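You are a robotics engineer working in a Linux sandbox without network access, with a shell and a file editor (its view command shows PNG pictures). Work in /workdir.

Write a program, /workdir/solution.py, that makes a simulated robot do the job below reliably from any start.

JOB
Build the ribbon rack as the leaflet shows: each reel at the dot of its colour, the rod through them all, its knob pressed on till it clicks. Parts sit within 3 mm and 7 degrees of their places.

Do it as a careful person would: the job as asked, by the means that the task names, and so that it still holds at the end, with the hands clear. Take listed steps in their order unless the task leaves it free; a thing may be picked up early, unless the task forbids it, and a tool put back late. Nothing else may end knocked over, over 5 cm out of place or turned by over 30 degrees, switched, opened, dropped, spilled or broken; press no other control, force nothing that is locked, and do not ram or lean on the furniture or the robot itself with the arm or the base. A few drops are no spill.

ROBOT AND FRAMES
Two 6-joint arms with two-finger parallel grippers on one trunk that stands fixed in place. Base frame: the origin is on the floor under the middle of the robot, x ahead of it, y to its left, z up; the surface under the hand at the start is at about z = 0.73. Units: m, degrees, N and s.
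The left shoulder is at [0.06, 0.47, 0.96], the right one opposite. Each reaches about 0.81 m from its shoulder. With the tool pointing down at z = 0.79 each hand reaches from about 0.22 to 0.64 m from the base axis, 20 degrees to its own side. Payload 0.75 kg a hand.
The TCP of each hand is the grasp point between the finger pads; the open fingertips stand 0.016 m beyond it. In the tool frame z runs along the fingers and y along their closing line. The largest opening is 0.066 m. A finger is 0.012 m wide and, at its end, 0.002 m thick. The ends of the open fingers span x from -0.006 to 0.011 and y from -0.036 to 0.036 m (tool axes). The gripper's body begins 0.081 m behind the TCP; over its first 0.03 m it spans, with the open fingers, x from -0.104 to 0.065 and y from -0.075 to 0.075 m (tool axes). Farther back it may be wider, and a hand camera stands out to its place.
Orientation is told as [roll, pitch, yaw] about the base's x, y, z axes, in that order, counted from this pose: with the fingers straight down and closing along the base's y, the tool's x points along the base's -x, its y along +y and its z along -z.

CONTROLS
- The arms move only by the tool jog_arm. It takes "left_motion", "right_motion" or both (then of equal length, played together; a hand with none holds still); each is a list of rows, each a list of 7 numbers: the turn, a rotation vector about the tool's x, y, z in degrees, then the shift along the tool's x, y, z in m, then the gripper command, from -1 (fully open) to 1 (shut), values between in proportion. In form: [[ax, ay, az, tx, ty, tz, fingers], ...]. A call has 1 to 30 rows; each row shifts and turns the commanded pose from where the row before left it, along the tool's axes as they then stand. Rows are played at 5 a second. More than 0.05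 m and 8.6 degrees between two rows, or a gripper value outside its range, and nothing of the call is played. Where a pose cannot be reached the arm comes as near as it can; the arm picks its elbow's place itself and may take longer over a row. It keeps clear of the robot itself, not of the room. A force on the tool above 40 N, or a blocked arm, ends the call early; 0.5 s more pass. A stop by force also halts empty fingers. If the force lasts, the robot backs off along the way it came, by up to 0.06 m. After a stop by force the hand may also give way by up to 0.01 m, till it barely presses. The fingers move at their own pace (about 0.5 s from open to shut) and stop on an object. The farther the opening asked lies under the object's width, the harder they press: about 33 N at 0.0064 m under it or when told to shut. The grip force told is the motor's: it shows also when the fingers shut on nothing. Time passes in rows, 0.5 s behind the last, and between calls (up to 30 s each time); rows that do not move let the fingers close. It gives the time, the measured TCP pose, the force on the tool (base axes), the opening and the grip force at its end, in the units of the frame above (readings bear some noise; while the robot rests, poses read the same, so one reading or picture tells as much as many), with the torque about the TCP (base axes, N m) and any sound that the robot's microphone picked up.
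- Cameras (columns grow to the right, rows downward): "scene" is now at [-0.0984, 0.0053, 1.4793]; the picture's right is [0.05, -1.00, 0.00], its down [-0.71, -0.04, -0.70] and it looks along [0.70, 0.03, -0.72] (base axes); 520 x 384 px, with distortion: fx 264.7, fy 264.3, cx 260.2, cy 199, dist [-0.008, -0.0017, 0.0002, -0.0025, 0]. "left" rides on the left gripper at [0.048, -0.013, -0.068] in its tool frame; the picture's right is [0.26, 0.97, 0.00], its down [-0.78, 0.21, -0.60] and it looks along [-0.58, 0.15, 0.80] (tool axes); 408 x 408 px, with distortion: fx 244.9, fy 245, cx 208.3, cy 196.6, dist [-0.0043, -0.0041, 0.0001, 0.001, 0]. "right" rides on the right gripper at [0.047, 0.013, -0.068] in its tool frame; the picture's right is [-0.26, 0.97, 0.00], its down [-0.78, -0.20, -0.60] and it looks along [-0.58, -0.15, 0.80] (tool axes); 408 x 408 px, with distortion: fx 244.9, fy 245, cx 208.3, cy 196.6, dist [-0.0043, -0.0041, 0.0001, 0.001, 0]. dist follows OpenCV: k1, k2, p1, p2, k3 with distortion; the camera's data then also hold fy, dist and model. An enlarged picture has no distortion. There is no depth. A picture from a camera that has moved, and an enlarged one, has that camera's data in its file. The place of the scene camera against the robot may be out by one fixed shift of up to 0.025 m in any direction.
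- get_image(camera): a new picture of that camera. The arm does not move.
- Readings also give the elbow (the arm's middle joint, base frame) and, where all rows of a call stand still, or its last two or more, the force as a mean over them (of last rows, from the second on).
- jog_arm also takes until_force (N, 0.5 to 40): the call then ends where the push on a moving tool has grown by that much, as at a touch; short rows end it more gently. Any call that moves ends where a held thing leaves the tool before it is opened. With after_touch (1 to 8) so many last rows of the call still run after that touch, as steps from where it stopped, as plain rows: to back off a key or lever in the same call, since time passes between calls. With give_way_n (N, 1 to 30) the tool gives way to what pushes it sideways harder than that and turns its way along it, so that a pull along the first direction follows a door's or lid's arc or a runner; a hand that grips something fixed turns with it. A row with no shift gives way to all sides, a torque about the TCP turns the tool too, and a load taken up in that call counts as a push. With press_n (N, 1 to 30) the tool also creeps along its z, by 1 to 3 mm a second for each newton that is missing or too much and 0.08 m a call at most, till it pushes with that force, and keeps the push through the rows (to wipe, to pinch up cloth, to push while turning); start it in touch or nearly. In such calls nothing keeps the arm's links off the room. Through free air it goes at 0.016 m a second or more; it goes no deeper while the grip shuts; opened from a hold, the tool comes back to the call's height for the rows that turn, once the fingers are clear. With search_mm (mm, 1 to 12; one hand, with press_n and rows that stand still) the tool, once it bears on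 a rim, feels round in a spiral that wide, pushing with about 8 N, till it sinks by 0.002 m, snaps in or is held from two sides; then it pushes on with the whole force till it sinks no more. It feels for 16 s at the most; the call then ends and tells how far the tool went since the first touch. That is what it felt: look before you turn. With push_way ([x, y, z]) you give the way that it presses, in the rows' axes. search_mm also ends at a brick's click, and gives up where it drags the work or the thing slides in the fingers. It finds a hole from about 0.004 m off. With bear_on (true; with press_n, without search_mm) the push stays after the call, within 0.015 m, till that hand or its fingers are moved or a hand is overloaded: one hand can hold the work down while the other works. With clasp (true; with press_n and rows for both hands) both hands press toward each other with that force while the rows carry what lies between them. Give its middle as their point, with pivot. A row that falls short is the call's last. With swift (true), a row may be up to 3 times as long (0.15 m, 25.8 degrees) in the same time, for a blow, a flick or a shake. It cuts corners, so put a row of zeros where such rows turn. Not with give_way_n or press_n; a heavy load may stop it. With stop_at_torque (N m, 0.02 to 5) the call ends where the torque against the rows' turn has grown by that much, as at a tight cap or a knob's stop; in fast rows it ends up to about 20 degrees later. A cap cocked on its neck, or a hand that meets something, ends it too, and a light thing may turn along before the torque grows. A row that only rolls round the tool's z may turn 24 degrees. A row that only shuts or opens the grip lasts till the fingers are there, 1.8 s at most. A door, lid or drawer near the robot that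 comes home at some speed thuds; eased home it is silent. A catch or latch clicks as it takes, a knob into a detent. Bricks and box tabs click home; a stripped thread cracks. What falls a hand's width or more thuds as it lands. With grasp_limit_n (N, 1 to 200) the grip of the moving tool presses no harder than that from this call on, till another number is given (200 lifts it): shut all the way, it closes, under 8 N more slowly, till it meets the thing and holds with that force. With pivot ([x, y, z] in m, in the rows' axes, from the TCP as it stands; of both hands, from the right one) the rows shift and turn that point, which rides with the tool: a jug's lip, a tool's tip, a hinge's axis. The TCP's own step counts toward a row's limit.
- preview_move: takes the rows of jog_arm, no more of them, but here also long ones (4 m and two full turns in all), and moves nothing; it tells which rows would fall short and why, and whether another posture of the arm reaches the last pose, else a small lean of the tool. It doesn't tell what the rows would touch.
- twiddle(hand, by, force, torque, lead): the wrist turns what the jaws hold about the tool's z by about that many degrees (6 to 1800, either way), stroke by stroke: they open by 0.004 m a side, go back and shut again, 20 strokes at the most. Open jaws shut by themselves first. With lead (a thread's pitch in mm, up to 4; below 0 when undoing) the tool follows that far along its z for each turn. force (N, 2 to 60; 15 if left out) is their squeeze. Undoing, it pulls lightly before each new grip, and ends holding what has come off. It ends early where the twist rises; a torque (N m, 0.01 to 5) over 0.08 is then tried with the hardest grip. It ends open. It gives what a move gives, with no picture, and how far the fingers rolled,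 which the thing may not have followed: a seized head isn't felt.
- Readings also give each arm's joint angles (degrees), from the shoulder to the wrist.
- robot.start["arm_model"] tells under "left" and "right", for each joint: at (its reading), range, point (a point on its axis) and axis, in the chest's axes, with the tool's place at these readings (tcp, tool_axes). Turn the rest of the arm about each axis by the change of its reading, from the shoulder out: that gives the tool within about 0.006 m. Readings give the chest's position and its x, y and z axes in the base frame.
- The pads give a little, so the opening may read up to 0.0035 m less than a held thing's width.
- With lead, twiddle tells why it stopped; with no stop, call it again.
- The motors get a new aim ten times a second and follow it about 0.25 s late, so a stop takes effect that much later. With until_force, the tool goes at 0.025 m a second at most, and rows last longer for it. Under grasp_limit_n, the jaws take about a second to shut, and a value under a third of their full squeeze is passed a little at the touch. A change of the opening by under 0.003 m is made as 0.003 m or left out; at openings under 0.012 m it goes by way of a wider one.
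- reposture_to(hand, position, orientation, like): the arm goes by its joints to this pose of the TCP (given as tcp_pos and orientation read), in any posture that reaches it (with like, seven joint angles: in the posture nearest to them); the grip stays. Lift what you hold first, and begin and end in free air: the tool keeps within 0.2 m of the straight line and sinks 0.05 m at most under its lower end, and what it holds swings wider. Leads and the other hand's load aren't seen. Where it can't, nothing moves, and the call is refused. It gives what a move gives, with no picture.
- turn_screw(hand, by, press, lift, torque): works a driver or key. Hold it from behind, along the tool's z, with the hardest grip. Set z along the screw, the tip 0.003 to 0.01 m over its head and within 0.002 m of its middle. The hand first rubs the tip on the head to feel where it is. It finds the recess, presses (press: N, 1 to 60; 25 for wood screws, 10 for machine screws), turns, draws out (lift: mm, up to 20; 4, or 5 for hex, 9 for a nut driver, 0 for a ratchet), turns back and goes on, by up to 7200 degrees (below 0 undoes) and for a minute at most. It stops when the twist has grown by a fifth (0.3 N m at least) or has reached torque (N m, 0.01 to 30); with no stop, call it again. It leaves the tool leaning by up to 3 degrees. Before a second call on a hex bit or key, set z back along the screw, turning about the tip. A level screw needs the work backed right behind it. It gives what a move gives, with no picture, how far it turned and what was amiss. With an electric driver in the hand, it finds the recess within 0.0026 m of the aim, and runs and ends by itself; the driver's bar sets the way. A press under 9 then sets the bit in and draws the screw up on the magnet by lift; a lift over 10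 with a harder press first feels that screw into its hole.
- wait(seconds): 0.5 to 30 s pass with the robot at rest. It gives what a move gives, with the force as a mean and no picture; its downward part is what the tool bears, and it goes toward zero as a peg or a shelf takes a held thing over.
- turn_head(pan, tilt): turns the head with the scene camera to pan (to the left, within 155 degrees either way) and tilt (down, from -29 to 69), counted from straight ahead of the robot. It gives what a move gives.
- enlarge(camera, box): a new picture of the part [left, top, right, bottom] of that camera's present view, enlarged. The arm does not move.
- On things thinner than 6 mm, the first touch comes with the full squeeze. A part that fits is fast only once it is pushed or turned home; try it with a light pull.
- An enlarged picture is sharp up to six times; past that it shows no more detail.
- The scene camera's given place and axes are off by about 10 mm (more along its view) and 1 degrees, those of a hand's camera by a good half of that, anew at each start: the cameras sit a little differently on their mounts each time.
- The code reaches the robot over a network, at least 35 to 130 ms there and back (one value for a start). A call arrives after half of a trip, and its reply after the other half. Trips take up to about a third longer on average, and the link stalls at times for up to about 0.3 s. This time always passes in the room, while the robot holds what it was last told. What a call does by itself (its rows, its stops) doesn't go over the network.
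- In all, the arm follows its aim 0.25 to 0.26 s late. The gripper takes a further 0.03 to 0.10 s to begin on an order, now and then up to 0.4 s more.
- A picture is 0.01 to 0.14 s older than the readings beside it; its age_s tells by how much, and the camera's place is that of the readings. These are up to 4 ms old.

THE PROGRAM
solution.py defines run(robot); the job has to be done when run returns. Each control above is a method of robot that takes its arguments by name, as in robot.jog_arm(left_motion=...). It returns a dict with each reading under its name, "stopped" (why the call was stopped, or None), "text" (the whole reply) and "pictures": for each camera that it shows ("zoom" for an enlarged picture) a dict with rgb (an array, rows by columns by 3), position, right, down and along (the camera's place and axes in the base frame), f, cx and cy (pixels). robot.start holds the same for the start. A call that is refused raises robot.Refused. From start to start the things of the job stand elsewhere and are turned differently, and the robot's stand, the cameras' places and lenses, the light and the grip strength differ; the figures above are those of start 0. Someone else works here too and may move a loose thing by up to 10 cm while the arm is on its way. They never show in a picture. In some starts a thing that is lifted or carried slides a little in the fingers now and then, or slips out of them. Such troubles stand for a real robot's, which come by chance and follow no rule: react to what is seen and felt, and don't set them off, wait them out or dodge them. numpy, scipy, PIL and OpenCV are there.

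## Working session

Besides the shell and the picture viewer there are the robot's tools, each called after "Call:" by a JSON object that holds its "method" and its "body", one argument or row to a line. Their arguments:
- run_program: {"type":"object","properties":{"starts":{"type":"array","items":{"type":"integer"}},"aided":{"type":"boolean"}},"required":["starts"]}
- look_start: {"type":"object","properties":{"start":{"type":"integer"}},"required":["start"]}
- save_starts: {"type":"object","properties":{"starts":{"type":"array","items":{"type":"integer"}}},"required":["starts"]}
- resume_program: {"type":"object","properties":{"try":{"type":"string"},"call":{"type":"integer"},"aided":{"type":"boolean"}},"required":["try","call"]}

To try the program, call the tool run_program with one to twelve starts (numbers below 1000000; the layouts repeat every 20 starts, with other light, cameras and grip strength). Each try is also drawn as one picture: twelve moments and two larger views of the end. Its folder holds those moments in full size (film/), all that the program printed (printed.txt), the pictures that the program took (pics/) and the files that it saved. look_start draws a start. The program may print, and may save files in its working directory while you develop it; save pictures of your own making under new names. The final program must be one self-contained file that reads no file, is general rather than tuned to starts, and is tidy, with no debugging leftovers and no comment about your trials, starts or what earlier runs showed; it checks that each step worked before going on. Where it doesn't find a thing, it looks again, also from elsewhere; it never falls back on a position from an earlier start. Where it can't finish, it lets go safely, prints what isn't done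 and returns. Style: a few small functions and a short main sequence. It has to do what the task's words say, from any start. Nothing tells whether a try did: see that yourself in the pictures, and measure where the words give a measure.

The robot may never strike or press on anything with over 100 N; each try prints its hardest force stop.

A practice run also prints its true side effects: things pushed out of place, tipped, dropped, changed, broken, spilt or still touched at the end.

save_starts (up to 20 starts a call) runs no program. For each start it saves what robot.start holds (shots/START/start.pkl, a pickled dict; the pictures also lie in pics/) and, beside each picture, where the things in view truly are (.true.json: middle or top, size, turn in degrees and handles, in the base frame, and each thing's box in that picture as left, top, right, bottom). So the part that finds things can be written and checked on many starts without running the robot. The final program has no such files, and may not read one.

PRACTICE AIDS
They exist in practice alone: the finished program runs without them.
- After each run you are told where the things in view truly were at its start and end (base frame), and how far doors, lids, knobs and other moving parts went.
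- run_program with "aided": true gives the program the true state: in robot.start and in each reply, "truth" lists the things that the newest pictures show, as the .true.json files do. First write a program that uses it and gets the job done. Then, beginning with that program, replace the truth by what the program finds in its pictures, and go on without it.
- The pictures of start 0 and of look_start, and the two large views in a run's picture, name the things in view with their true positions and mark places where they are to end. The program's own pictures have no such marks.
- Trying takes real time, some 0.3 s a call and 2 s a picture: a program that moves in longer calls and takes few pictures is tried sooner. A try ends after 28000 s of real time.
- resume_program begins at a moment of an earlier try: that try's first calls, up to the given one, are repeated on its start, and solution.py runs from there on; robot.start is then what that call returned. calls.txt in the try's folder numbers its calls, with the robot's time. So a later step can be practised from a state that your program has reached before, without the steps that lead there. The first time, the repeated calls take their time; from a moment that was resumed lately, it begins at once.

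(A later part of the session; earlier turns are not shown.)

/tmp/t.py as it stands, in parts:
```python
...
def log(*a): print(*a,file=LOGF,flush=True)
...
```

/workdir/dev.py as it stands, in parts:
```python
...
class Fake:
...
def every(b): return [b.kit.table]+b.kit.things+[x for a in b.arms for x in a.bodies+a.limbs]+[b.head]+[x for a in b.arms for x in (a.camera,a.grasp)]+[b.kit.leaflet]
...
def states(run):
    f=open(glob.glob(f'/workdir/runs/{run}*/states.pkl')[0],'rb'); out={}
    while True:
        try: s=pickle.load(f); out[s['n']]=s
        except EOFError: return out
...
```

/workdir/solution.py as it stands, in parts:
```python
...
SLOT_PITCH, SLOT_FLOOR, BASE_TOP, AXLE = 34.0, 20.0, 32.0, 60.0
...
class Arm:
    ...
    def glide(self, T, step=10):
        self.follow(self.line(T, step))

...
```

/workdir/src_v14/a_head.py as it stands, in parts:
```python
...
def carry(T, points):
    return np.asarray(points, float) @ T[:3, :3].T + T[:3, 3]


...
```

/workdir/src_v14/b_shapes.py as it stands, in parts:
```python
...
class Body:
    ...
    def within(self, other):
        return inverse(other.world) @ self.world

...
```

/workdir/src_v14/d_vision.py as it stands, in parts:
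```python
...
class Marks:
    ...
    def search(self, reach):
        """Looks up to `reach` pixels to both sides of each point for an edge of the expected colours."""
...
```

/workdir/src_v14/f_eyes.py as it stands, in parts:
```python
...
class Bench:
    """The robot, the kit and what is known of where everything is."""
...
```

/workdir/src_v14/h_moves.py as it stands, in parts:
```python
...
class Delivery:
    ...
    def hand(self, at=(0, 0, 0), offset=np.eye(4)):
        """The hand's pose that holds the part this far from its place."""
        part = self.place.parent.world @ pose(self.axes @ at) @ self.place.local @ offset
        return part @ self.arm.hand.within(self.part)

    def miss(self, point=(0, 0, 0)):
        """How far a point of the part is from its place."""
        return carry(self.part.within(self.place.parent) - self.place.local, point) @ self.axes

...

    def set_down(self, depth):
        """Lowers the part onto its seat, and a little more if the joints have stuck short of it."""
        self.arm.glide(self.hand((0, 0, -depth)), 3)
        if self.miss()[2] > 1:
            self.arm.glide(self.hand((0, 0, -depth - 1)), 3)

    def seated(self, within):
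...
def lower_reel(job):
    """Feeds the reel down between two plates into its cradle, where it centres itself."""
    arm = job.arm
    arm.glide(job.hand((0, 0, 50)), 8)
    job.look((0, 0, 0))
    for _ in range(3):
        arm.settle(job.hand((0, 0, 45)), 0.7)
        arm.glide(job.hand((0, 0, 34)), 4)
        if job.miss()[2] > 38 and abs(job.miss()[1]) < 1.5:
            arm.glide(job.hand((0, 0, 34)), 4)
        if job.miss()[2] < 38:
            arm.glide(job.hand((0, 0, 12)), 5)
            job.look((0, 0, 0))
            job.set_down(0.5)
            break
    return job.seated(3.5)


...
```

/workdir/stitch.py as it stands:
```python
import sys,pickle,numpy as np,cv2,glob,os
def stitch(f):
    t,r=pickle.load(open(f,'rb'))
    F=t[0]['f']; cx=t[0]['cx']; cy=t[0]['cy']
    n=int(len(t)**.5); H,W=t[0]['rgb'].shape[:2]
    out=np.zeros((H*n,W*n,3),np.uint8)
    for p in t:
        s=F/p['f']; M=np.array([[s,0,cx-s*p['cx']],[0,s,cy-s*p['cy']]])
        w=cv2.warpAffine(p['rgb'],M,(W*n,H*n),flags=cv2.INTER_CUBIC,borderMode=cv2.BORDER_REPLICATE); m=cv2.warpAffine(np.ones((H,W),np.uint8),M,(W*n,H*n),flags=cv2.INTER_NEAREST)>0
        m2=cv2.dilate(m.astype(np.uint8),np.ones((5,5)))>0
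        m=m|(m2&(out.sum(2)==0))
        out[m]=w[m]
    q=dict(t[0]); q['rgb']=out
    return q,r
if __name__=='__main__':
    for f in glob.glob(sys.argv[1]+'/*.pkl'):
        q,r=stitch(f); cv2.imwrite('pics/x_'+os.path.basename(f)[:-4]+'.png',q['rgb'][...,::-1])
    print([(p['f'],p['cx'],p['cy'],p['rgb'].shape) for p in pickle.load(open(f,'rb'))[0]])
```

```bash
cd /workdir && cat > t83.py <<'E'
"""offset of the first reel and lean of the first plates at each inspection"""
from dev import *
b=Bench(Fake()); E=every(b)
for d in sorted(sum((glob.glob('/workdir/runs/%s_*'%r) for r in sys.argv[1:]),[])):
    run=os.path.basename(d); S=states(run); log=open(d+'/log.txt').read()
    sg=-1 if 'True' in [l for l in log.split('\n') if l.startswith('match_reels')][0] else 1
    out=[]
    for n in map(int,re.findall(r' s(\d+) c\d+ inspect l',log)):
        s=S[n]
        for x,T,p in zip(E,s['post'],s['parent']): x.local=T.copy(); x.parent=E[p] if p>=0 else None
        kit=b.kit
        R=min((r.within(kit.base) for r in kit.reels),key=lambda T:T[1,3]*sg)
        P=sorted((r.within(kit.base) for r in kit.ends+kit.dividers),key=lambda T:T[1,3]*sg)
        out.append('%5.1f (end %4.1f div %4.1f)'%(R[1,3]*sg+85,carry(P[0],(0,0,40))[1]*sg+102,carry(P[1],(0,0,40))[1]*sg+68))
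    print(run[4:].ljust(9),' '.join(out))
E
python3 t83.py 076 069 | cut -c1-200
```

```text
start520    0.2 (end  0.4 div -0.1)   0.7 (end -0.1 div  0.1)   1.3 (end  0.1 div -0.2)   1.4 (end  0.0 div -0.5)
start521    2.0 (end  0.4 div  0.0)   2.1 (end  0.4 div  0.1)   2.0 (end  0.3 div -0.1)   2.2 (end  2.0 div  0.2)   2.1 (end  0.1 div -0.1)
start522    0.3 (end  0.1 div  0.0)   0.3 (end  0.0 div  0.2)   1.3 (end  0.4 div  0.0)   1.3 (end  0.1 div -0.0)   1.4 (end  0.2 div  0.1)
start523    1.4 (end  0.1 div -0.1)   1.3 (end  0.1 div -0.2)   1.8 (end  0.1 div  0.1)   2.2 (end  0.1 div  0.1)   2.2 (end -0.0 div  0.2)
start524    0.6 (end  0.5 div -0.7)   0.9 (end -0.1 div -0.6)   1.2 (end -0.2 div -0.8)   1.4 (end  0.1 div -0.1)
start525   -0.7 (end  0.5 div -0.2)   0.0 (end -0.2 div  0.0)   0.9 (end  0.1 div -0.2)   0.9 (end  0.3 div -0.1)
start526   -1.4 (end  0.6 div  0.2)  -0.7 (end  0.4 div  0.2)   0.2 (end  0.0 div  0.0)   0.5 (end  0.2 div  0.0)
start527   -0.2 (end  0.6 div  0.1)  -0.0 (end  0.0 div -0.0)   0.8 (end  1.7 div -0.0)   0.8 (end  0.4 div -0.1)
start528   -0.2 (end  0.5 div  0.2)   0.5 (end -0.0 div -0.4)   1.1 (end  1.4 div -0.4)   1.1 (end  0.4 div -0.5)
start529   -0.0 (end  0.2 div -0.2)   0.4 (end  0.2 div  0.3)   2.2 (end  1.9 div  0.1)   2.3 (end  0.0 div  0.2)
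start530   -1.1 (end -0.1 div  0.2)  -0.5 (end  0.3 div  0.1)   0.2 (end -0.1 div  0.3)   0.1 (end  0.4 div  0.2)
start531    0.0 (end  0.6 div  0.2)   0.8 (end  0.5 div  0.2)   1.5 (end  1.7 div  0.0)   1.5 (end  0.3 div  0.1)
start544   -1.0 (end  0.3 div  0.3)  -0.4 (end  0.7 div -0.0)   0.2 (end -0.2 div  0.1)   0.2 (end -0.2 div  0.2)
start545    0.5 (end  0.5 div -0.1)   1.0 (end -0.1 div  0.5)   1.9 (end  0.3 div  0.6)   1.9 (end  0.5 div  0.6)
start546   -0.5 (end  0.6 div -0.2)  -0.4 (end -0.0 div -0.0)   0.5 (end  1.5 div  0.3)   0.7 (end  0.6 div  0.6)
start547    0.6 (end  0.6 div  0.0)   1.4 (end -0.1 div  0.1)   2.0 (end -0.2 div  0.1)   1.9 (end  0.5 div -0.1)
start548    1.7 (end  0.5 div -0.4)   1.8 (end -0.2 div  0.0)   2.4 (end  1.7 div  0.3)   2.3 (end  0.3 div  0.1)
start549    0.0 (end  0.2 div -0.1)   0.2 (end -0.1 div  0.1)   0.1 (end  0.3 div -0.2)   0.1 (end  0.1 div -0.1)
start550    0.7 (end  0.5 div  0.1)   1.1 (end  0.4 div -0.1)   1.4 (end  1.4 div  0.0)   1.5 (end  0.1 div  0.2)
start551    0.5 (end -0.0 div -0.3)   1.4 (end  0.2 div -0.5)   2.1 (end  0.3 div  0.0)   2.1 (end  0.5 div -0.2)
start552   -0.8 (end  0.5 div  0.2)  -0.6 (end  0.1 div  0.1)   0.7 (end  0.1 div -0.0)   0.7 (end  0.2 div -0.0)   0.8 (end  0.2 div  0.1)
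start559    0.8 (end  0.2 div  0.4)   0.8 (end  0.2 div  0.3)   1.0 (end  0.0 div -0.2)   1.1 (end  0.1 div -0.2)   1.1 (end  0.3 div -0.3)
start561   -0.9 (end  0.3 div  0.0)  -0.9 (end  0.3 div  0.0)  -0.7 (end -0.2 div -0.5)  -0.3 (end  0.0 div -0.3)  -0.1 (end -0.0 div -0.4)
start563    0.5 (end -0.2 div -0.3)   0.5 (end -0.2 div -0.4)   1.1 (end -0.3 div -0.1)   1.0 (end  0.2 div -0.3)  -0.4 (end -0.1 div -0.1)
```

View /workdir/pics/final_603.png

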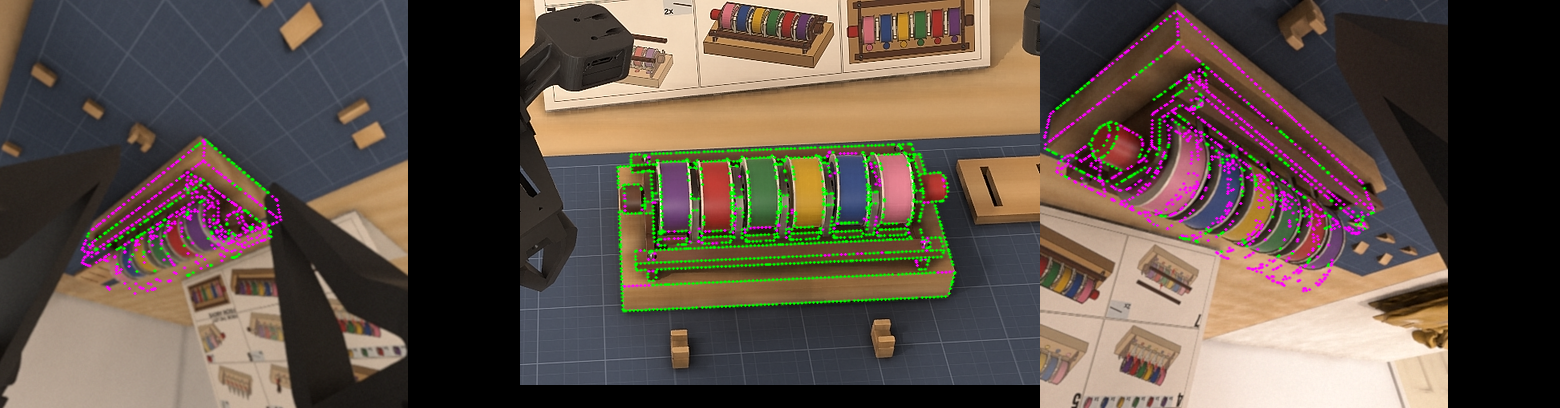

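```bash
cd /workdir && cat > t84.py <<'E'
import glob,re,sys,numpy as np
rows=[]
for f in sorted(sum((glob.glob('/workdir/runs/%s_*/log.txt'%r) for r in sys.argv[1:]),[])):
    L=open(f).read().split('\n')
    for i,l in enumerate(L):
        if l.startswith('put') and "'reel'" in l:
            prev=[p for p in L[max(0,i-6):i] if ' lower_reel ' in p or ' seated ' in p or ' attempt ' in p]
            m=[[float(x) for x in re.search(r'miss \[(.*)\]',p).group(1).split()] for p in prev]
            if len(m)<3 or 'lower_reel' not in prev[-2]: continue
            fin=[float(x) for x in re.search(r'array\(\[(.*?)\]',l).group(1).split(',')]
            rows.append([m[-3][1],m[-2][1],m[-1][1],fin[1],m[-2][2],m[-1][2],m[-1][3],m[-1][5],prev[-1].split()[3]=='l'])
R=np.array(rows); np.set_printoptions(precision=2,suppress=True)
for side in 1,0:
    r=R[R[:,-1]==side]; print(len(r),'y at 50, 12, seated, released; z at 12, seated; roll, yaw'); print(' mean',r.mean(0)); print(' sd  ',r.std(0)); print(np.corrcoef(r[:,:4].T)[3], 'share >1.5: ',(np.abs(r[:,3])>1.5).mean())
E
python3 t84.py 076 069 066; sed -n '/def settle/,/def press/p' src/e_arm.py; sed -n '/def glide/,/def settle/p' src/e_arm.py
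```

```text
207 y at 50, 12, seated, released; z at 12, seated; roll, yaw
 mean [ 1.6   0.04 -0.22 -0.25 11.88  0.22 -0.03  0.04  1.  ]
 sd   [1.14 1.07 0.77 0.81 2.27 0.48 0.42 0.24 0.  ]
[0.02 0.1  0.88 1.  ] share >1.5:  0.08695652173913043
42 y at 50, 12, seated, released; z at 12, seated; roll, yaw
 mean [ 0.96  0.14  0.37  0.35 12.19  0.12  0.24 -0.05  0.  ]
 sd   [1.2  0.59 0.72 0.82 1.37 0.44 0.65 0.24 0.  ]
[-0.02 -0.19  0.98  1.  ] share >1.5:  0.07142857142857142
    def settle(self, T, near=0.8, tries=6):
        """Steps to T till the readings agree with it; returns the distance left."""
        for _ in range(tries):
            if max(apart(self.hand.local, T)) < near:
                break
            self.glide(T, 6)
        return apart(self.hand.local, T)[0]

    def line(self, T, step):
        """Joint angles along the straight way to T, about `step` apart."""
        here = self.hand.local
        distance, angle = apart(here, T)
        n = int(max(distance / step, angle / min(5, step / 2))) + 2
        return self.joints(np.array([between(here, T, k / n) for k in range(1, n + 1)])) + self.q - self.joints(here)

    def glide(self, T, step=10):
        self.follow(self.line(T, step))

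    def arc(self, start, end):
        """Joint angles along the joints' own way between two postures, easing in and out."""
        distance, angle = apart(self.tool(start), self.tool(end))
        n = int(max(distance / 22, angle / 5, np.abs(end - start).max() / 6)) + 2
        return start + np.outer(0.5 - 0.5 * np.cos(np.arange(1, n + 1) * np.pi / n), end - start)

    def set_fingers(self, width):
        self.width = width
        return self.play([self.aim] * 2)


    def glide(self, T, step=10):
        self.follow(self.line(T, step))

    def arc(self, start, end):
        """Joint angles along the joints' own way between two postures, easing in and out."""
        distance, angle = apart(self.tool(start), self.tool(end))
        n = int(max(distance / 22, angle / 5, np.abs(end - start).max() / 6)) + 2
        return start + np.outer(0.5 - 0.5 * np.cos(np.arange(1, n + 1) * np.pi / n), end - start)

    def set_fingers(self, width):
        self.width = width
        return self.play([self.aim] * 2)
```

```bash
cd /workdir
python3 - <<'E'
p='/workdir/src/h_moves.py'; s=open(p).read()
def sub(a,b):
    global s
    assert s.count(a)==1,a
    s=s.replace(a,b)
sub('''    def set_down(self, depth):
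        """Lowers the part onto its seat, and a little more if the joints have stuck short of it."""
        self.arm.glide(self.hand((0, 0, -depth)), 3)
        if self.miss()[2] > 1:
            self.arm.glide(self.hand((0, 0, -depth - 1)), 3)
''','''    def set_down(self, depth, aside=0):
        """Lowers the part onto its seat, and a little more if the joints have stuck short of it."""
        self.arm.glide(self.hand((0, aside, -depth)), 3)
        if self.miss()[2] > 1:
            self.arm.glide(self.hand((0, aside, -depth - 1)), 3)
''')
sub('''    """Feeds the reel down between two plates into its cradle, where it centres itself."""
    arm = job.arm
''','''    """Feeds the reel down into its cradle; an outermost one a little outward, as the ends lean in under the rod."""
    arm, outward = job.arm, np.trunc(job.place.local[1, 3] / (2 * SLOT_PITCH))
''')
sub('''            job.set_down(0.5)
''','''            job.set_down(0.5, 0.7 * outward)
''')
open(p,'w').write(s)
E
./d.sh; sed -n '/^def lower_reel/,/^def lower_rail/p' solution.py; grep -n 'reel' src/g_plan.py | head; python3 - <<'E'
import glob,re
for d in sorted(glob.glob('/workdir/runs/077_*')):
    c=[l.split() for l in open(d+'/calls.txt')]; names=[x[3] for x in c if len(x)>3]
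    hits=[c[i][0]+'@'+c[i][1] for i in range(len(names)-8) if names[i:i+8]==['get_image']+['enlarge']*3+['get_image']+['enlarge']*3]
    print(d[-3:],len(c),hits)
E
```

```text
def lower_reel(job):
    """Feeds the reel down into its cradle; an outermost one a little outward, as the ends lean in under the rod."""
    arm, outward = job.arm, np.trunc(job.place.local[1, 3] / (2 * SLOT_PITCH))
    arm.glide(job.hand((0, 0, 50)), 8)
    job.look((0, 0, 0))
    for _ in range(3):
        arm.settle(job.hand((0, 0, 45)), 0.7)
        arm.glide(job.hand((0, 0, 34)), 4)
        if job.miss()[2] > 38 and abs(job.miss()[1]) < 1.5:
            arm.glide(job.hand((0, 0, 34)), 4)
        if job.miss()[2] < 38:
            arm.glide(job.hand((0, 0, 12)), 5)
            job.look((0, 0, 0))
            job.set_down(0.5, 0.7 * outward)
            break
    return job.seated(3.5)


def lower_rail(job):
600 1003 []
601 1209 ['358@486.4', '1087@1496.7']
602 873 []
603 1221 ['1032@1354.3']
610 938 []
613 997 []
614 1009 []
615 1048 ['433@592.9']
616 958 []
617 989 []
618 910 []
619 1105 []
```

Call:
{"method": "run_program", "body": {
  "starts": [620,621,622,623,624,625,626,627,628,629,631,639]
}}

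```text
start 620: the program ran to its end; ended at 1361 s after 1035 calls; force stops 0; side effects: none; picture: runs/078_start620/film.png
truly, at the start (base frame, m): ribbon rack base middle [0.581, 0.029, 0.759], turned -94.0 degrees; rack end middle [0.402, -0.253, 0.766], turned -90.0 degrees; rack end middle [0.401, -0.343, 0.766], turned -90.0 degrees; rack divider middle [0.567, -0.204, 0.766], turned -90.0 degrees; rack divider middle [0.567, -0.252, 0.766], turned -90.0 degrees; rack divider middle [0.566, -0.3, 0.766], turned -90.0 degrees; rack divider middle [0.566, -0.348, 0.766], turned -90.0 degrees; rack divider middle [0.566, -0.396, 0.766], turned -90.0 degrees; ribbon reel middle [0.435, 0.302, 0.767], turned 0.0 degrees; ribbon reel middle [0.56, 0.226, 0.767], turned 0.0 degrees; ribbon reel middle [0.436, 0.377, 0.767], turned 0.0 degrees; ribbon reel middle [0.561, 0.376, 0.767], turned 0.0 degrees; ribbon reel middle [0.435, 0.227, 0.767], turned 0.0 degrees; ribbon reel middle [0.56, 0.301, 0.767], turned 0.0 degrees; reel rod middle [0.423, -0.004, 0.755], turned 180.0 degrees; guide rail middle [0.376, -0.003, 0.75], turned -90.0 degrees
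truly, at the end (base frame, m): ribbon rack base middle [0.535, 0.014, 0.759], turned -89.0 degrees; rack end middle [0.534, 0.116, 0.786], turned -89.0 degrees; rack end middle [0.537, -0.088, 0.786], turned 90.0 degrees; rack divider middle [0.535, 0.083, 0.786], turned -89.0 degrees; rack divider middle [0.535, 0.048, 0.786], turned -89.0 degrees; rack divider middle [0.536, 0.014, 0.786], turned -89.0 degrees; rack divider middle [0.536, -0.02, 0.786], turned -89.0 degrees; rack divider middle [0.537, -0.053, 0.786], turned -89.0 degrees; ribbon reel middle [0.534, 0.1, 0.799], turned 0.0 degrees; ribbon reel middle [0.535, 0.066, 0.799], turned 1.0 degrees; ribbon reel middle [0.536, 0.031, 0.799], turned 1.0 degrees; ribbon reel middle [0.535, -0.002, 0.799], turned 1.0 degrees; ribbon reel middle [0.535, -0.038, 0.799], turned 1.0 degrees; ribbon reel middle [0.536, -0.068, 0.799], turned 1.0 degrees; reel rod middle [0.536, 0.013, 0.798], turned -179.0 degrees; guide rail middle [0.586, 0.015, 0.787], turned -89.0 degrees

start 621: the program ran to its end; ended at 1385 s after 1018 calls; force stops 0; side effects: none; picture: runs/078_start621/film.png
truly, at the start (base frame, m): ribbon rack base middle [0.501, 0.017, 0.759], turned 76.0 degrees; rack end middle [0.346, -0.265, 0.766], turned -90.0 degrees; rack end middle [0.346, -0.355, 0.766], turned -90.0 degrees; rack divider middle [0.51, -0.214, 0.766], turned -90.0 degrees; rack divider middle [0.511, -0.262, 0.766], turned -90.0 degrees; rack divider middle [0.511, -0.31, 0.766], turned -90.0 degrees; rack divider middle [0.511, -0.358, 0.766], turned -90.0 degrees; rack divider middle [0.511, -0.406, 0.766], turned -90.0 degrees; ribbon reel middle [0.373, 0.29, 0.767], turned 0.0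 degrees; ribbon reel middle [0.498, 0.216, 0.767], turned 0.0 degrees; ribbon reel middle [0.373, 0.365, 0.767], turned 0.0 degrees; ribbon reel middle [0.498, 0.366, 0.767], turned 0.0 degrees; ribbon reel middle [0.373, 0.215, 0.767], turned 0.0 degrees; ribbon reel middle [0.498, 0.291, 0.767], turned 0.0 degrees; reel rod middle [0.364, -0.016, 0.755], turned -180.0 degrees; guide rail middle [0.317, -0.015, 0.75], turned -90.0 degrees
truly, at the end (base frame, m): ribbon rack base middle [0.462, -0.008, 0.759], turned 90.0 degrees; rack end middle [0.462, 0.094, 0.786], turned -90.0 degrees; rack end middle [0.462, -0.11, 0.786], turned -90.0 degrees; rack divider middle [0.463, 0.06, 0.786], turned -90.0 degrees; rack divider middle [0.463, 0.026, 0.786], turned -90.0 degrees; rack divider middle [0.463, -0.008, 0.786], turned -90.0 degrees; rack divider middle [0.463, -0.042, 0.786], turned -90.0 degrees; rack divider middle [0.462, -0.076, 0.786], turned -90.0 degrees; ribbon reel middle [0.463, -0.093, 0.799], turned 1.0 degrees; ribbon reel middle [0.462, -0.06, 0.799], turned 0.0 degrees; ribbon reel middle [0.463, -0.025, 0.799], turned 180.0 degrees; ribbon reel middle [0.463, 0.009, 0.799], turned 0.0 degrees; ribbon reel middle [0.463, 0.041, 0.799], turned 0.0 degrees; ribbon reel middle [0.462, 0.076, 0.799], turned 0.0 degrees; reel rod middle [0.463, -0.007, 0.798], turned 180.0 degrees; guide rail middle [0.513, -0.007, 0.787], turned -90.0 degrees

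start 622: the program ran to its end; ended at 1321 s after 1004 calls; force stops 0; side effects: none; picture: runs/078_start622/film.png
truly, at the start (base frame, m): ribbon rack base middle [0.479, -0.001, 0.759], turned -89.0 degrees; rack end middle [0.359, -0.253, 0.766], turned -89.0 degrees; rack end middle [0.361, -0.343, 0.766], turned -89.0 degrees; rack divider middle [0.523, -0.2, 0.766], turned -89.0 degrees; rack divider middle [0.524, -0.248, 0.766], turned -89.0 degrees; rack divider middle [0.525, -0.296, 0.766], turned -89.0 degrees; rack divider middle [0.526, -0.344, 0.766], turned -89.0 degrees; rack divider middle [0.527, -0.392, 0.766], turned -89.0 degrees; ribbon reel middle [0.377, 0.302, 0.767], turned 1.0 degrees; ribbon reel middle [0.504, 0.23, 0.767], turned 1.0 degrees; ribbon reel middle [0.376, 0.377, 0.767], turned 1.0 degrees; ribbon reel middle [0.501, 0.38, 0.767], turned 1.0 degrees; ribbon reel middle [0.379, 0.227, 0.767], turned 1.0 degrees; ribbon reel middle [0.502, 0.305, 0.767], turned 1.0 degrees; reel rod middle [0.373, -0.004, 0.755], turned -179.0 degrees; guide rail middle [0.326, -0.004, 0.75], turned -89.0 degrees
truly, at the end (base frame, m): ribbon rack base middle [0.48, 0.0, 0.759], turned -89.0 degrees; rack end middle [0.477, 0.102, 0.786], turned -90.0 degrees; rack end middle [0.482, -0.102, 0.786], turned -89.0 degrees; rack divider middle [0.479, 0.068, 0.786], turned -89.0 degrees; rack divider middle [0.479, 0.034, 0.786], turned -89.0 degrees; rack divider middle [0.48, 0.0, 0.786], turned -89.0 degrees; rack divider middle [0.481, -0.035, 0.786], turned -89.0 degrees; rack divider middle [0.482, -0.068, 0.786], turned -89.0 degrees; ribbon reel middle [0.479, 0.084, 0.799], turned -179.0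 degrees; ribbon reel middle [0.478, 0.051, 0.799], turned 1.0 degrees; ribbon reel middle [0.48, 0.017, 0.799], turned -179.0 degrees; ribbon reel middle [0.479, -0.018, 0.799], turned 1.0 degrees; ribbon reel middle [0.48, -0.053, 0.799], turned 1.0 degrees; ribbon reel middle [0.482, -0.083, 0.799], turned 1.0 degrees; reel rod middle [0.479, -0.001, 0.798], turned -179.0 degrees; guide rail middle [0.529, 0.0, 0.787], turned -89.0 degrees

start 623: the program ran to its end; ended at 1383 s after 1106 calls; force stops 0; side effects: none; picture: runs/078_start623/film.png
truly, at the start (base frame, m): ribbon rack base middle [0.547, -0.148, 0.759], turned 88.0 degrees; rack end middle [0.392, -0.369, 0.766], turned -90.0 degrees; rack end middle [0.392, -0.459, 0.766], turned -90.0 degrees; rack divider middle [0.557, -0.319, 0.766], turned -90.0 degrees; rack divider middle [0.557, -0.367, 0.766], turned -90.0 degrees; rack divider middle [0.557, -0.415, 0.766], turned -90.0 degrees; rack divider middle [0.557, -0.463, 0.766], turned -90.0 degrees; rack divider middle [0.557, -0.511, 0.766], turned -90.0 degrees; ribbon reel middle [0.422, 0.186, 0.767], turned 0.0 degrees; ribbon reel middle [0.546, 0.111, 0.767], turned 0.0 degrees; ribbon reel middle [0.422, 0.261, 0.767], turned 0.0 degrees; ribbon reel middle [0.547, 0.261, 0.767], turned 0.0 degrees; ribbon reel middle [0.421, 0.111, 0.767], turned 0.0 degrees; ribbon reel middle [0.547, 0.186, 0.767], turned 0.0 degrees; reel rod middle [0.411, -0.12, 0.755], turned 180.0 degrees; guide rail middle [0.364, -0.119, 0.75], turned -90.0 degrees
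truly, at the end (base frame, m): ribbon rack base middle [0.518, -0.136, 0.759], turned 89.0 degrees; rack end middle [0.52, -0.034, 0.786], turned -91.0 degrees; rack end middle [0.516, -0.238, 0.786], turned -91.0 degrees; rack divider middle [0.519, -0.068, 0.786], turned -91.0 degrees; rack divider middle [0.518, -0.102, 0.786], turned -91.0 degrees; rack divider middle [0.518, -0.136, 0.786], turned -91.0 degrees; rack divider middle [0.517, -0.17, 0.786], turned -91.0 degrees; rack divider middle [0.517, -0.204, 0.786], turned -92.0 degrees; ribbon reel middle [0.516, -0.221, 0.799], turned -1.0 degrees; ribbon reel middle [0.516, -0.188, 0.799], turned -4.0 degrees; ribbon reel middle [0.518, -0.153, 0.799], turned -1.0 degrees; ribbon reel middle [0.517, -0.118, 0.799], turned -1.0 degrees; ribbon reel middle [0.519, -0.085, 0.799], turned 179.0 degrees; ribbon reel middle [0.52, -0.053, 0.799], turned -1.0 degrees; reel rod middle [0.518, -0.134, 0.798], turned 179.0 degrees; guide rail middle [0.568, -0.136, 0.787], turned -91.0 degrees

start 624: the program ran to its end; ended at 1226 s after 925 calls; force stops 0; side effects: none; picture: runs/078_start624/film.png
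truly, at the start (base frame, m): ribbon rack base middle [0.443, 0.024, 0.759], turned -99.0 degrees; rack end middle [0.31, -0.247, 0.766], turned -90.0 degrees; rack end middle [0.309, -0.337, 0.766], turned -90.0 degrees; rack divider middle [0.475, -0.198, 0.766], turned -90.0 degrees; rack divider middle [0.475, -0.246, 0.766], turned -90.0 degrees; rack divider middle [0.475, -0.294, 0.766], turned -90.0 degrees; rack divider middle [0.474, -0.342, 0.766], turned -90.0 degrees; rack divider middle [0.474, -0.39, 0.766], turned -90.0 degrees; ribbon reel middle [0.342, 0.308, 0.767], turned 0.0 degrees; ribbon reel middle [0.467, 0.232, 0.767], turned 0.0 degrees; ribbon reel middle [0.343, 0.383, 0.767], turned 0.0 degrees; ribbon reel middle [0.468, 0.382, 0.767], turned 0.0 degrees; ribbon reel middle [0.342, 0.233, 0.767], turned 0.0 degrees; ribbon reel middle [0.467, 0.307, 0.767], turned 0.0 degrees; reel rod middle [0.33, 0.002, 0.755], turned 180.0 degrees; guide rail middle [0.283, 0.003, 0.75], turned -90.0 degrees
truly, at the end (base frame, m): ribbon rack base middle [0.433, 0.016, 0.759], turned -93.0 degrees; rack end middle [0.439, 0.118, 0.786], turned 87.0 degrees; rack end middle [0.428, -0.085, 0.786], turned 87.0 degrees; rack divider middle [0.437, 0.084, 0.786], turned -93.0 degrees; rack divider middle [0.435, 0.05, 0.786], turned -93.0 degrees; rack divider middle [0.434, 0.016, 0.786], turned -93.0 degrees; rack divider middle [0.432, -0.018, 0.786], turned -93.0 degrees; rack divider middle [0.43, -0.052, 0.786], turned -93.0 degrees; ribbon reel middle [0.439, 0.102, 0.799], turned 177.0 degrees; ribbon reel middle [0.435, 0.068, 0.799], turned -3.0 degrees; ribbon reel middle [0.433, 0.034, 0.799], turned 177.0 degrees; ribbon reel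 middle [0.432, -0.001, 0.799], turned -3.0 degrees; ribbon reel middle [0.431, -0.034, 0.799], turned 177.0 degrees; ribbon reel middle [0.429, -0.068, 0.799], turned -3.0 degrees; reel rod middle [0.434, 0.015, 0.798], turned 177.0 degrees; guide rail middle [0.483, 0.013, 0.787], turned -93.0 degrees

start 625: the program ran to its end; ended at 1246 s after 983 calls; force stops 0; side effects: none; picture: runs/078_start625/film.png
truly, at the start (base frame, m): ribbon rack base middle [0.524, 0.048, 0.759], turned -94.0 degrees; rack end middle [0.361, -0.269, 0.766], turned -88.0 degrees; rack end middle [0.364, -0.359, 0.766], turned -88.0 degrees; rack divider middle [0.524, -0.213, 0.766], turned -88.0 degrees; rack divider middle [0.525, -0.261, 0.766], turned -88.0 degrees; rack divider middle [0.527, -0.309, 0.766], turned -88.0 degrees; rack divider middle [0.529, -0.357, 0.766], turned -88.0 degrees; rack divider middle [0.531, -0.405, 0.766], turned -88.0 degrees; ribbon reel middle [0.37, 0.287, 0.767], turned 2.0 degrees; ribbon reel middle [0.497, 0.217, 0.767], turned 2.0 degrees; ribbon reel middle [0.367, 0.362, 0.767], turned 2.0 degrees; ribbon reel middle [0.492, 0.367, 0.767], turned 2.0 degrees; ribbon reel middle [0.372, 0.212, 0.767], turned 2.0 degrees; ribbon reel middle [0.495, 0.292, 0.767], turned 2.0 degrees; reel rod middle [0.371, -0.019, 0.755], turned -178.0 degrees; guide rail middle [0.324, -0.02, 0.75], turned -88.0 degrees
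truly, at the end (base frame, m): ribbon rack base middle [0.484, 0.004, 0.759], turned -88.0 degrees; rack end middle [0.479, 0.106, 0.786], turned -88.0 degrees; rack end middle [0.488, -0.098, 0.786], turned -88.0 degrees; rack divider middle [0.481, 0.072, 0.786], turned -88.0 degrees; rack divider middle [0.482, 0.039, 0.786], turned -88.0 degrees; rack divider middle [0.484, 0.005, 0.786], turned -88.0 degrees; rack divider middle [0.485, -0.029, 0.786], turned -88.0 degrees; rack divider middle [0.487, -0.063, 0.786], turned -88.0 degrees; ribbon reel middle [0.481, 0.091, 0.799], turned -178.0 degrees; ribbon reel middle [0.482, 0.055, 0.799], turned 2.0 degrees; ribbon reel middle [0.484, 0.021, 0.799], turned -178.0 degrees; ribbon reel middle [0.483, -0.013, 0.799], turned 2.0 degrees; ribbon reel middle [0.487, -0.046, 0.799], turned 2.0 degrees; ribbon reel middle [0.486, -0.079, 0.799], turned 2.0 degrees; reel rod middle [0.484, 0.003, 0.798], turned -177.0 degrees; guide rail middle [0.534, 0.006, 0.787], turned -87.0 degrees

start 626: the program ran to its end; ended at 1192 s after 939 calls; force stops 0; side effects: none; picture: runs/078_start626/film.png
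truly, at the start (base frame, m): ribbon rack base middle [0.488, -0.016, 0.759], turned -87.0 degrees; rack end middle [0.351, -0.306, 0.766], turned -91.0 degrees; rack end middle [0.349, -0.396, 0.766], turned -91.0 degrees; rack divider middle [0.517, -0.259, 0.766], turned -91.0 degrees; rack divider middle [0.516, -0.307, 0.766], turned -91.0 degrees; rack divider middle [0.515, -0.355, 0.766], turned -91.0 degrees; rack divider middle [0.514, -0.403, 0.766], turned -91.0 degrees; rack divider middle [0.513, -0.451, 0.766], turned -91.0 degrees; ribbon reel middle [0.39, 0.249, 0.767], turned -1.0 degrees; ribbon reel middle [0.513, 0.172, 0.767], turned -1.0 degrees; ribbon reel middle [0.391, 0.324, 0.767], turned -1.0 degrees; ribbon reel middle [0.516, 0.322, 0.767], turned -1.0 degrees; ribbon reel middle [0.388, 0.174, 0.767], turned -1.0 degrees; ribbon reel middle [0.515, 0.247, 0.767], turned -1.0 degrees; reel rod middle [0.374, -0.057, 0.755], turned 179.0 degrees; guide rail middle [0.327, -0.055, 0.75], turned -91.0 degrees
truly, at the end (base frame, m): ribbon rack base middle [0.478, -0.045, 0.759], turned -89.0 degrees; rack end middle [0.477, 0.057, 0.786], turned 91.0 degrees; rack end middle [0.48, -0.147, 0.786], turned -89.0 degrees; rack divider middle [0.477, 0.023, 0.786], turned -89.0 degrees; rack divider middle [0.478, -0.011, 0.786], turned -89.0 degrees; rack divider middle [0.478, -0.046, 0.786], turned -89.0 degrees; rack divider middle [0.479, -0.08, 0.786], turned -89.0 degrees; rack divider middle [0.479, -0.113, 0.786], turned -89.0 degrees; ribbon reel middle [0.478, 0.04, 0.799], turned 1.0 degrees; ribbon reel middle [0.478, 0.005, 0.799], turned 1.0 degrees; ribbon reel middle [0.477, -0.028, 0.799], turned 1.0 degrees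; ribbon reel middle [0.479, -0.063, 0.799], turned 1.0 degrees; ribbon reel middle [0.478, -0.096, 0.799], turned -1.0 degrees; ribbon reel middle [0.478, -0.131, 0.799], turned 1.0 degrees; reel rod middle [0.478, -0.047, 0.798], turned -179.0 degrees; guide rail middle [0.528, -0.044, 0.787], turned -89.0 degrees

start 627: the program ran to its end; ended at 1237 s after 1005 calls; force stops 0; side effects: none; picture: runs/078_start627/film.png
truly, at the start (base frame, m): ribbon rack base middle [0.479, -0.06, 0.759], turned -90.0 degrees; rack end middle [0.353, -0.31, 0.766], turned -90.0 degrees; rack end middle [0.353, -0.4, 0.766], turned -90.0 degrees; rack divider middle [0.518, -0.26, 0.766], turned -90.0 degrees; rack divider middle [0.518, -0.308, 0.766], turned -90.0 degrees; rack divider middle [0.518, -0.356, 0.766], turned -90.0 degrees; rack divider middle [0.518, -0.404, 0.766], turned -90.0 degrees; rack divider middle [0.518, -0.452, 0.766], turned -90.0 degrees; ribbon reel middle [0.384, 0.245, 0.767], turned 0.0 degrees; ribbon reel middle [0.508, 0.17, 0.767], turned 0.0 degrees; ribbon reel middle [0.384, 0.32, 0.767], turned 0.0 degrees; ribbon reel middle [0.509, 0.32, 0.767], turned 0.0 degrees; ribbon reel middle [0.383, 0.17, 0.767], turned 0.0 degrees; ribbon reel middle [0.509, 0.245, 0.767], turned 0.0 degrees; reel rod middle [0.373, -0.061, 0.755], turned 180.0 degrees; guide rail middle [0.326, -0.06, 0.75], turned -90.0 degrees
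truly, at the end (base frame, m): ribbon rack base middle [0.478, -0.061, 0.759], turned -90.0 degrees; rack end middle [0.479, 0.041, 0.786], turned -90.0 degrees; rack end middle [0.479, -0.163, 0.786], turned -90.0 degrees; rack divider middle [0.479, 0.007, 0.786], turned -90.0 degrees; rack divider middle [0.479, -0.027, 0.786], turned -90.0 degrees; rack divider middle [0.479, -0.061, 0.786], turned -90.0 degrees; rack divider middle [0.479, -0.095, 0.786], turned -90.0 degrees; rack divider middle [0.479, -0.129, 0.786], turned -90.0 degrees; ribbon reel middle [0.478, 0.026, 0.799], turned 0.0 degrees; ribbon reel middle [0.478, -0.009, 0.799], turned 0.0 degrees; ribbon reel middle [0.478, -0.044, 0.799], turned 0.0 degrees; ribbon reel middle [0.479, -0.079, 0.799], turned 0.0 degrees; ribbon reel middle [0.478, -0.112, 0.799], turned 0.0 degrees; ribbon reel middle [0.478, -0.144, 0.799], turned 0.0 degrees; reel rod middle [0.479, -0.062, 0.798], turned 180.0 degrees; guide rail middle [0.529, -0.06, 0.787], turned -90.0 degrees

start 628: the program ran to its end; ended at 1274 s after 1007 calls; force stops 0; side effects: none; picture: runs/078_start628/film.png
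truly, at the start (base frame, m): ribbon rack base middle [0.53, -0.01, 0.759], turned -90.0 degrees; rack end middle [0.405, -0.26, 0.766], turned -90.0 degrees; rack end middle [0.405, -0.35, 0.766], turned -90.0 degrees; rack divider middle [0.57, -0.21, 0.766], turned -90.0 degrees; rack divider middle [0.57, -0.258, 0.766], turned -90.0 degrees; rack divider middle [0.57, -0.306, 0.766], turned -90.0 degrees; rack divider middle [0.57, -0.354, 0.766], turned -90.0 degrees; rack divider middle [0.57, -0.402, 0.766], turned -90.0 degrees; ribbon reel middle [0.434, 0.295, 0.767], turned 0.0 degrees; ribbon reel middle [0.559, 0.22, 0.767], turned 0.0 degrees; ribbon reel middle [0.434, 0.37, 0.767], turned 0.0 degrees; ribbon reel middle [0.559, 0.37, 0.767], turned 0.0 degrees; ribbon reel middle [0.434, 0.22, 0.767], turned 0.0 degrees; ribbon reel middle [0.559, 0.295, 0.767], turned 0.0 degrees; reel rod middle [0.424, -0.011, 0.755], turned -180.0 degrees; guide rail middle [0.377, -0.01, 0.75], turned -90.0 degrees
truly, at the end (base frame, m): ribbon rack base middle [0.53, -0.01, 0.759], turned -90.0 degrees; rack end middle [0.53, 0.092, 0.786], turned -90.0 degrees; rack end middle [0.531, -0.112, 0.786], turned -90.0 degrees; rack divider middle [0.53, 0.058, 0.786], turned -90.0 degrees; rack divider middle [0.53, 0.024, 0.786], turned -90.0 degrees; rack divider middle [0.53, -0.01, 0.786], turned -90.0 degrees; rack divider middle [0.531, -0.044, 0.786], turned -90.0 degrees; rack divider middle [0.531, -0.078, 0.786], turned -90.0 degrees; ribbon reel middle [0.531, 0.076, 0.799], turned 0.0 degrees; ribbon reel middle [0.531, 0.041, 0.799], turned 0.0 degrees; ribbon reel middle [0.531, 0.006, 0.799], turned 0.0 degrees; ribbon reel middle [0.531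, -0.028, 0.799], turned 0.0 degrees; ribbon reel middle [0.529, -0.062, 0.799], turned 0.0 degrees; ribbon reel middle [0.53, -0.094, 0.799], turned 0.0 degrees; reel rod middle [0.531, -0.012, 0.798], turned -180.0 degrees; guide rail middle [0.581, -0.009, 0.787], turned -90.0 degrees

start 629: the program ran to its end; ended at 1397 s after 1025 calls; force stops 0; side effects: none; picture: runs/078_start629/film.png
truly, at the start (base frame, m): ribbon rack base middle [0.542, 0.099, 0.759], turned -74.0 degrees; rack end middle [0.408, -0.196, 0.766], turned -88.0 degrees; rack end middle [0.411, -0.285, 0.766], turned -88.0 degrees; rack divider middle [0.572, -0.141, 0.766], turned -88.0 degrees; rack divider middle [0.573, -0.189, 0.766], turned -88.0 degrees; rack divider middle [0.574, -0.237, 0.766], turned -88.0 degrees; rack divider middle [0.576, -0.285, 0.766], turned -88.0 degrees; rack divider middle [0.577, -0.333, 0.766], turned -88.0 degrees; ribbon reel middle [0.421, 0.36, 0.767], turned 2.0 degrees; ribbon reel middle [0.548, 0.289, 0.767], turned 2.0 degrees; ribbon reel middle [0.419, 0.435, 0.767], turned 2.0 degrees; ribbon reel middle [0.544, 0.439, 0.767], turned 2.0 degrees; ribbon reel middle [0.424, 0.285, 0.767], turned 2.0 degrees; ribbon reel middle [0.546, 0.364, 0.767], turned 2.0 degrees; reel rod middle [0.42, 0.054, 0.755], turned -178.0 degrees; guide rail middle [0.373, 0.054, 0.75], turned -88.0 degrees
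truly, at the end (base frame, m): ribbon rack base middle [0.52, 0.071, 0.759], turned -86.0 degrees; rack end middle [0.512, 0.172, 0.786], turned -86.0 degrees; rack end middle [0.527, -0.031, 0.786], turned 95.0 degrees; rack divider middle [0.515, 0.139, 0.786], turned -86.0 degrees; rack divider middle [0.518, 0.105, 0.786], turned -86.0 degrees; rack divider middle [0.52, 0.071, 0.786], turned -86.0 degrees; rack divider middle [0.523, 0.037, 0.786], turned -86.0 degrees; rack divider middle [0.525, 0.003, 0.786], turned -85.0 degrees; ribbon reel middle [0.514, 0.156, 0.799], turned -176.0 degrees; ribbon reel middle [0.517, 0.122, 0.799], turned 4.0 degrees; ribbon reel middle [0.52, 0.087, 0.799], turned -176.0 degrees; ribbon reel middle [0.522, 0.053, 0.799], turned 4.0 degrees; ribbon reel middle [0.525, 0.019, 0.799], turned 4.0 degrees; ribbon reel middle [0.525, -0.013, 0.799], turned 4.0 degrees; reel rod middle [0.52, 0.07, 0.798], turned -175.0 degrees; guide rail middle [0.57, 0.074, 0.787], turned -86.0 degrees

start 631: the program ran to its end; ended at 1259 s after 1022 calls; force stops 0; side effects: none; picture: runs/078_start631/film.png
truly, at the start (base frame, m): ribbon rack base middle [0.531, -0.115, 0.759], turned -91.0 degrees; rack end middle [0.4, -0.362, 0.766], turned -91.0 degrees; rack end middle [0.398, -0.452, 0.766], turned -91.0 degrees; rack divider middle [0.566, -0.316, 0.766], turned -91.0 degrees; rack divider middle [0.565, -0.364, 0.766], turned -91.0 degrees; rack divider middle [0.564, -0.412, 0.766], turned -91.0 degrees; rack divider middle [0.562, -0.46, 0.766], turned -91.0 degrees; rack divider middle [0.561, -0.508, 0.766], turned -91.0 degrees; ribbon reel middle [0.442, 0.192, 0.767], turned -1.0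 degrees; ribbon reel middle [0.565, 0.115, 0.767], turned -1.0 degrees; ribbon reel middle [0.444, 0.267, 0.767], turned -1.0 degrees; ribbon reel middle [0.569, 0.264, 0.767], turned -1.0 degrees; ribbon reel middle [0.44, 0.117, 0.767], turned -1.0 degrees; ribbon reel middle [0.567, 0.189, 0.767], turned -1.0 degrees; reel rod middle [0.425, -0.113, 0.755], turned 179.0 degrees; guide rail middle [0.378, -0.111, 0.75], turned -91.0 degrees
truly, at the end (base frame, m): ribbon rack base middle [0.531, -0.115, 0.759], turned -91.0 degrees; rack end middle [0.533, -0.013, 0.786], turned -92.0 degrees; rack end middle [0.529, -0.216, 0.786], turned -91.0 degrees; rack divider middle [0.532, -0.047, 0.786], turned -91.0 degrees; rack divider middle [0.532, -0.081, 0.786], turned -91.0 degrees; rack divider middle [0.531, -0.115, 0.786], turned -91.0 degrees; rack divider middle [0.53, -0.149, 0.786], turned -91.0 degrees; rack divider middle [0.529, -0.183, 0.786], turned -91.0 degrees; ribbon reel middle [0.533, -0.029, 0.799], turned -1.0 degrees; ribbon reel middle [0.532, -0.066, 0.799], turned -1.0 degrees; ribbon reel middle [0.532, -0.096, 0.799], turned -1.0 degrees; ribbon reel middle [0.531, -0.132, 0.799], turned -1.0 degrees; ribbon reel middle [0.529, -0.166, 0.799], turned 179.0 degrees; ribbon reel middle [0.53, -0.199, 0.799], turned 179.0 degrees; reel rod middle [0.531, -0.116, 0.798], turned 179.0 degrees; guide rail middle [0.581, -0.116, 0.787], turned -91.0 degrees

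start 639: the program ran to its end; ended at 1648 s after 1215 calls; force stops 0; side effects: none; picture: runs/078_start639/film.png
truly, at the start (base frame, m): ribbon rack base middle [0.549, 0.09, 0.759], turned 102.0 degrees; rack end middle [0.409, -0.196, 0.766], turned -89.0 degrees; rack end middle [0.41, -0.286, 0.766], turned -89.0 degrees; rack divider middle [0.573, -0.143, 0.766], turned -89.0 degrees; rack divider middle [0.573, -0.191, 0.766], turned -89.0 degrees; rack divider middle [0.574, -0.239, 0.766], turned -89.0 degrees; rack divider middle [0.575, -0.287, 0.766], turned -89.0 degrees; rack divider middle [0.575, -0.335, 0.766], turned -89.0 degrees; ribbon reel middle [0.431, 0.36, 0.767], turned 1.0 degrees; ribbon reel middle [0.557, 0.286, 0.767], turned 1.0 degrees; ribbon reel middle [0.43, 0.435, 0.767], turned 1.0 degrees; ribbon reel middle [0.555, 0.436, 0.767], turned 1.0 degrees; ribbon reel middle [0.432, 0.285, 0.767], turned 1.0 degrees; ribbon reel middle [0.556, 0.361, 0.767], turned 1.0 degrees; reel rod middle [0.424, 0.054, 0.755], turned -179.0 degrees; guide rail middle [0.377, 0.054, 0.75], turned -89.0 degrees
truly, at the end (base frame, m): ribbon rack base middle [0.528, 0.075, 0.759], turned 94.0 degrees; rack end middle [0.521, 0.177, 0.786], turned -86.0 degrees; rack end middle [0.535, -0.027, 0.786], turned 94.0 degrees; rack divider middle [0.524, 0.143, 0.786], turned -86.0 degrees; rack divider middle [0.526, 0.109, 0.786], turned -86.0 degrees; rack divider middle [0.528, 0.075, 0.786], turned -86.0 degrees; rack divider middle [0.531, 0.041, 0.786], turned -86.0 degrees; rack divider middle [0.533, 0.008, 0.786], turned -86.0 degrees; ribbon reel middle [0.533, -0.011, 0.799], turned 4.0 degrees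; ribbon reel middle [0.531, 0.024, 0.799], turned 4.0 degrees; ribbon reel middle [0.528, 0.059, 0.799], turned 4.0 degrees; ribbon reel middle [0.526, 0.092, 0.799], turned 4.0 degrees; ribbon reel middle [0.524, 0.125, 0.799], turned 4.0 degrees; ribbon reel middle [0.521, 0.159, 0.799], turned 4.0 degrees; reel rod middle [0.528, 0.077, 0.798], turned -176.0 degrees; guide rail middle [0.578, 0.078, 0.787], turned -86.0 degrees
```

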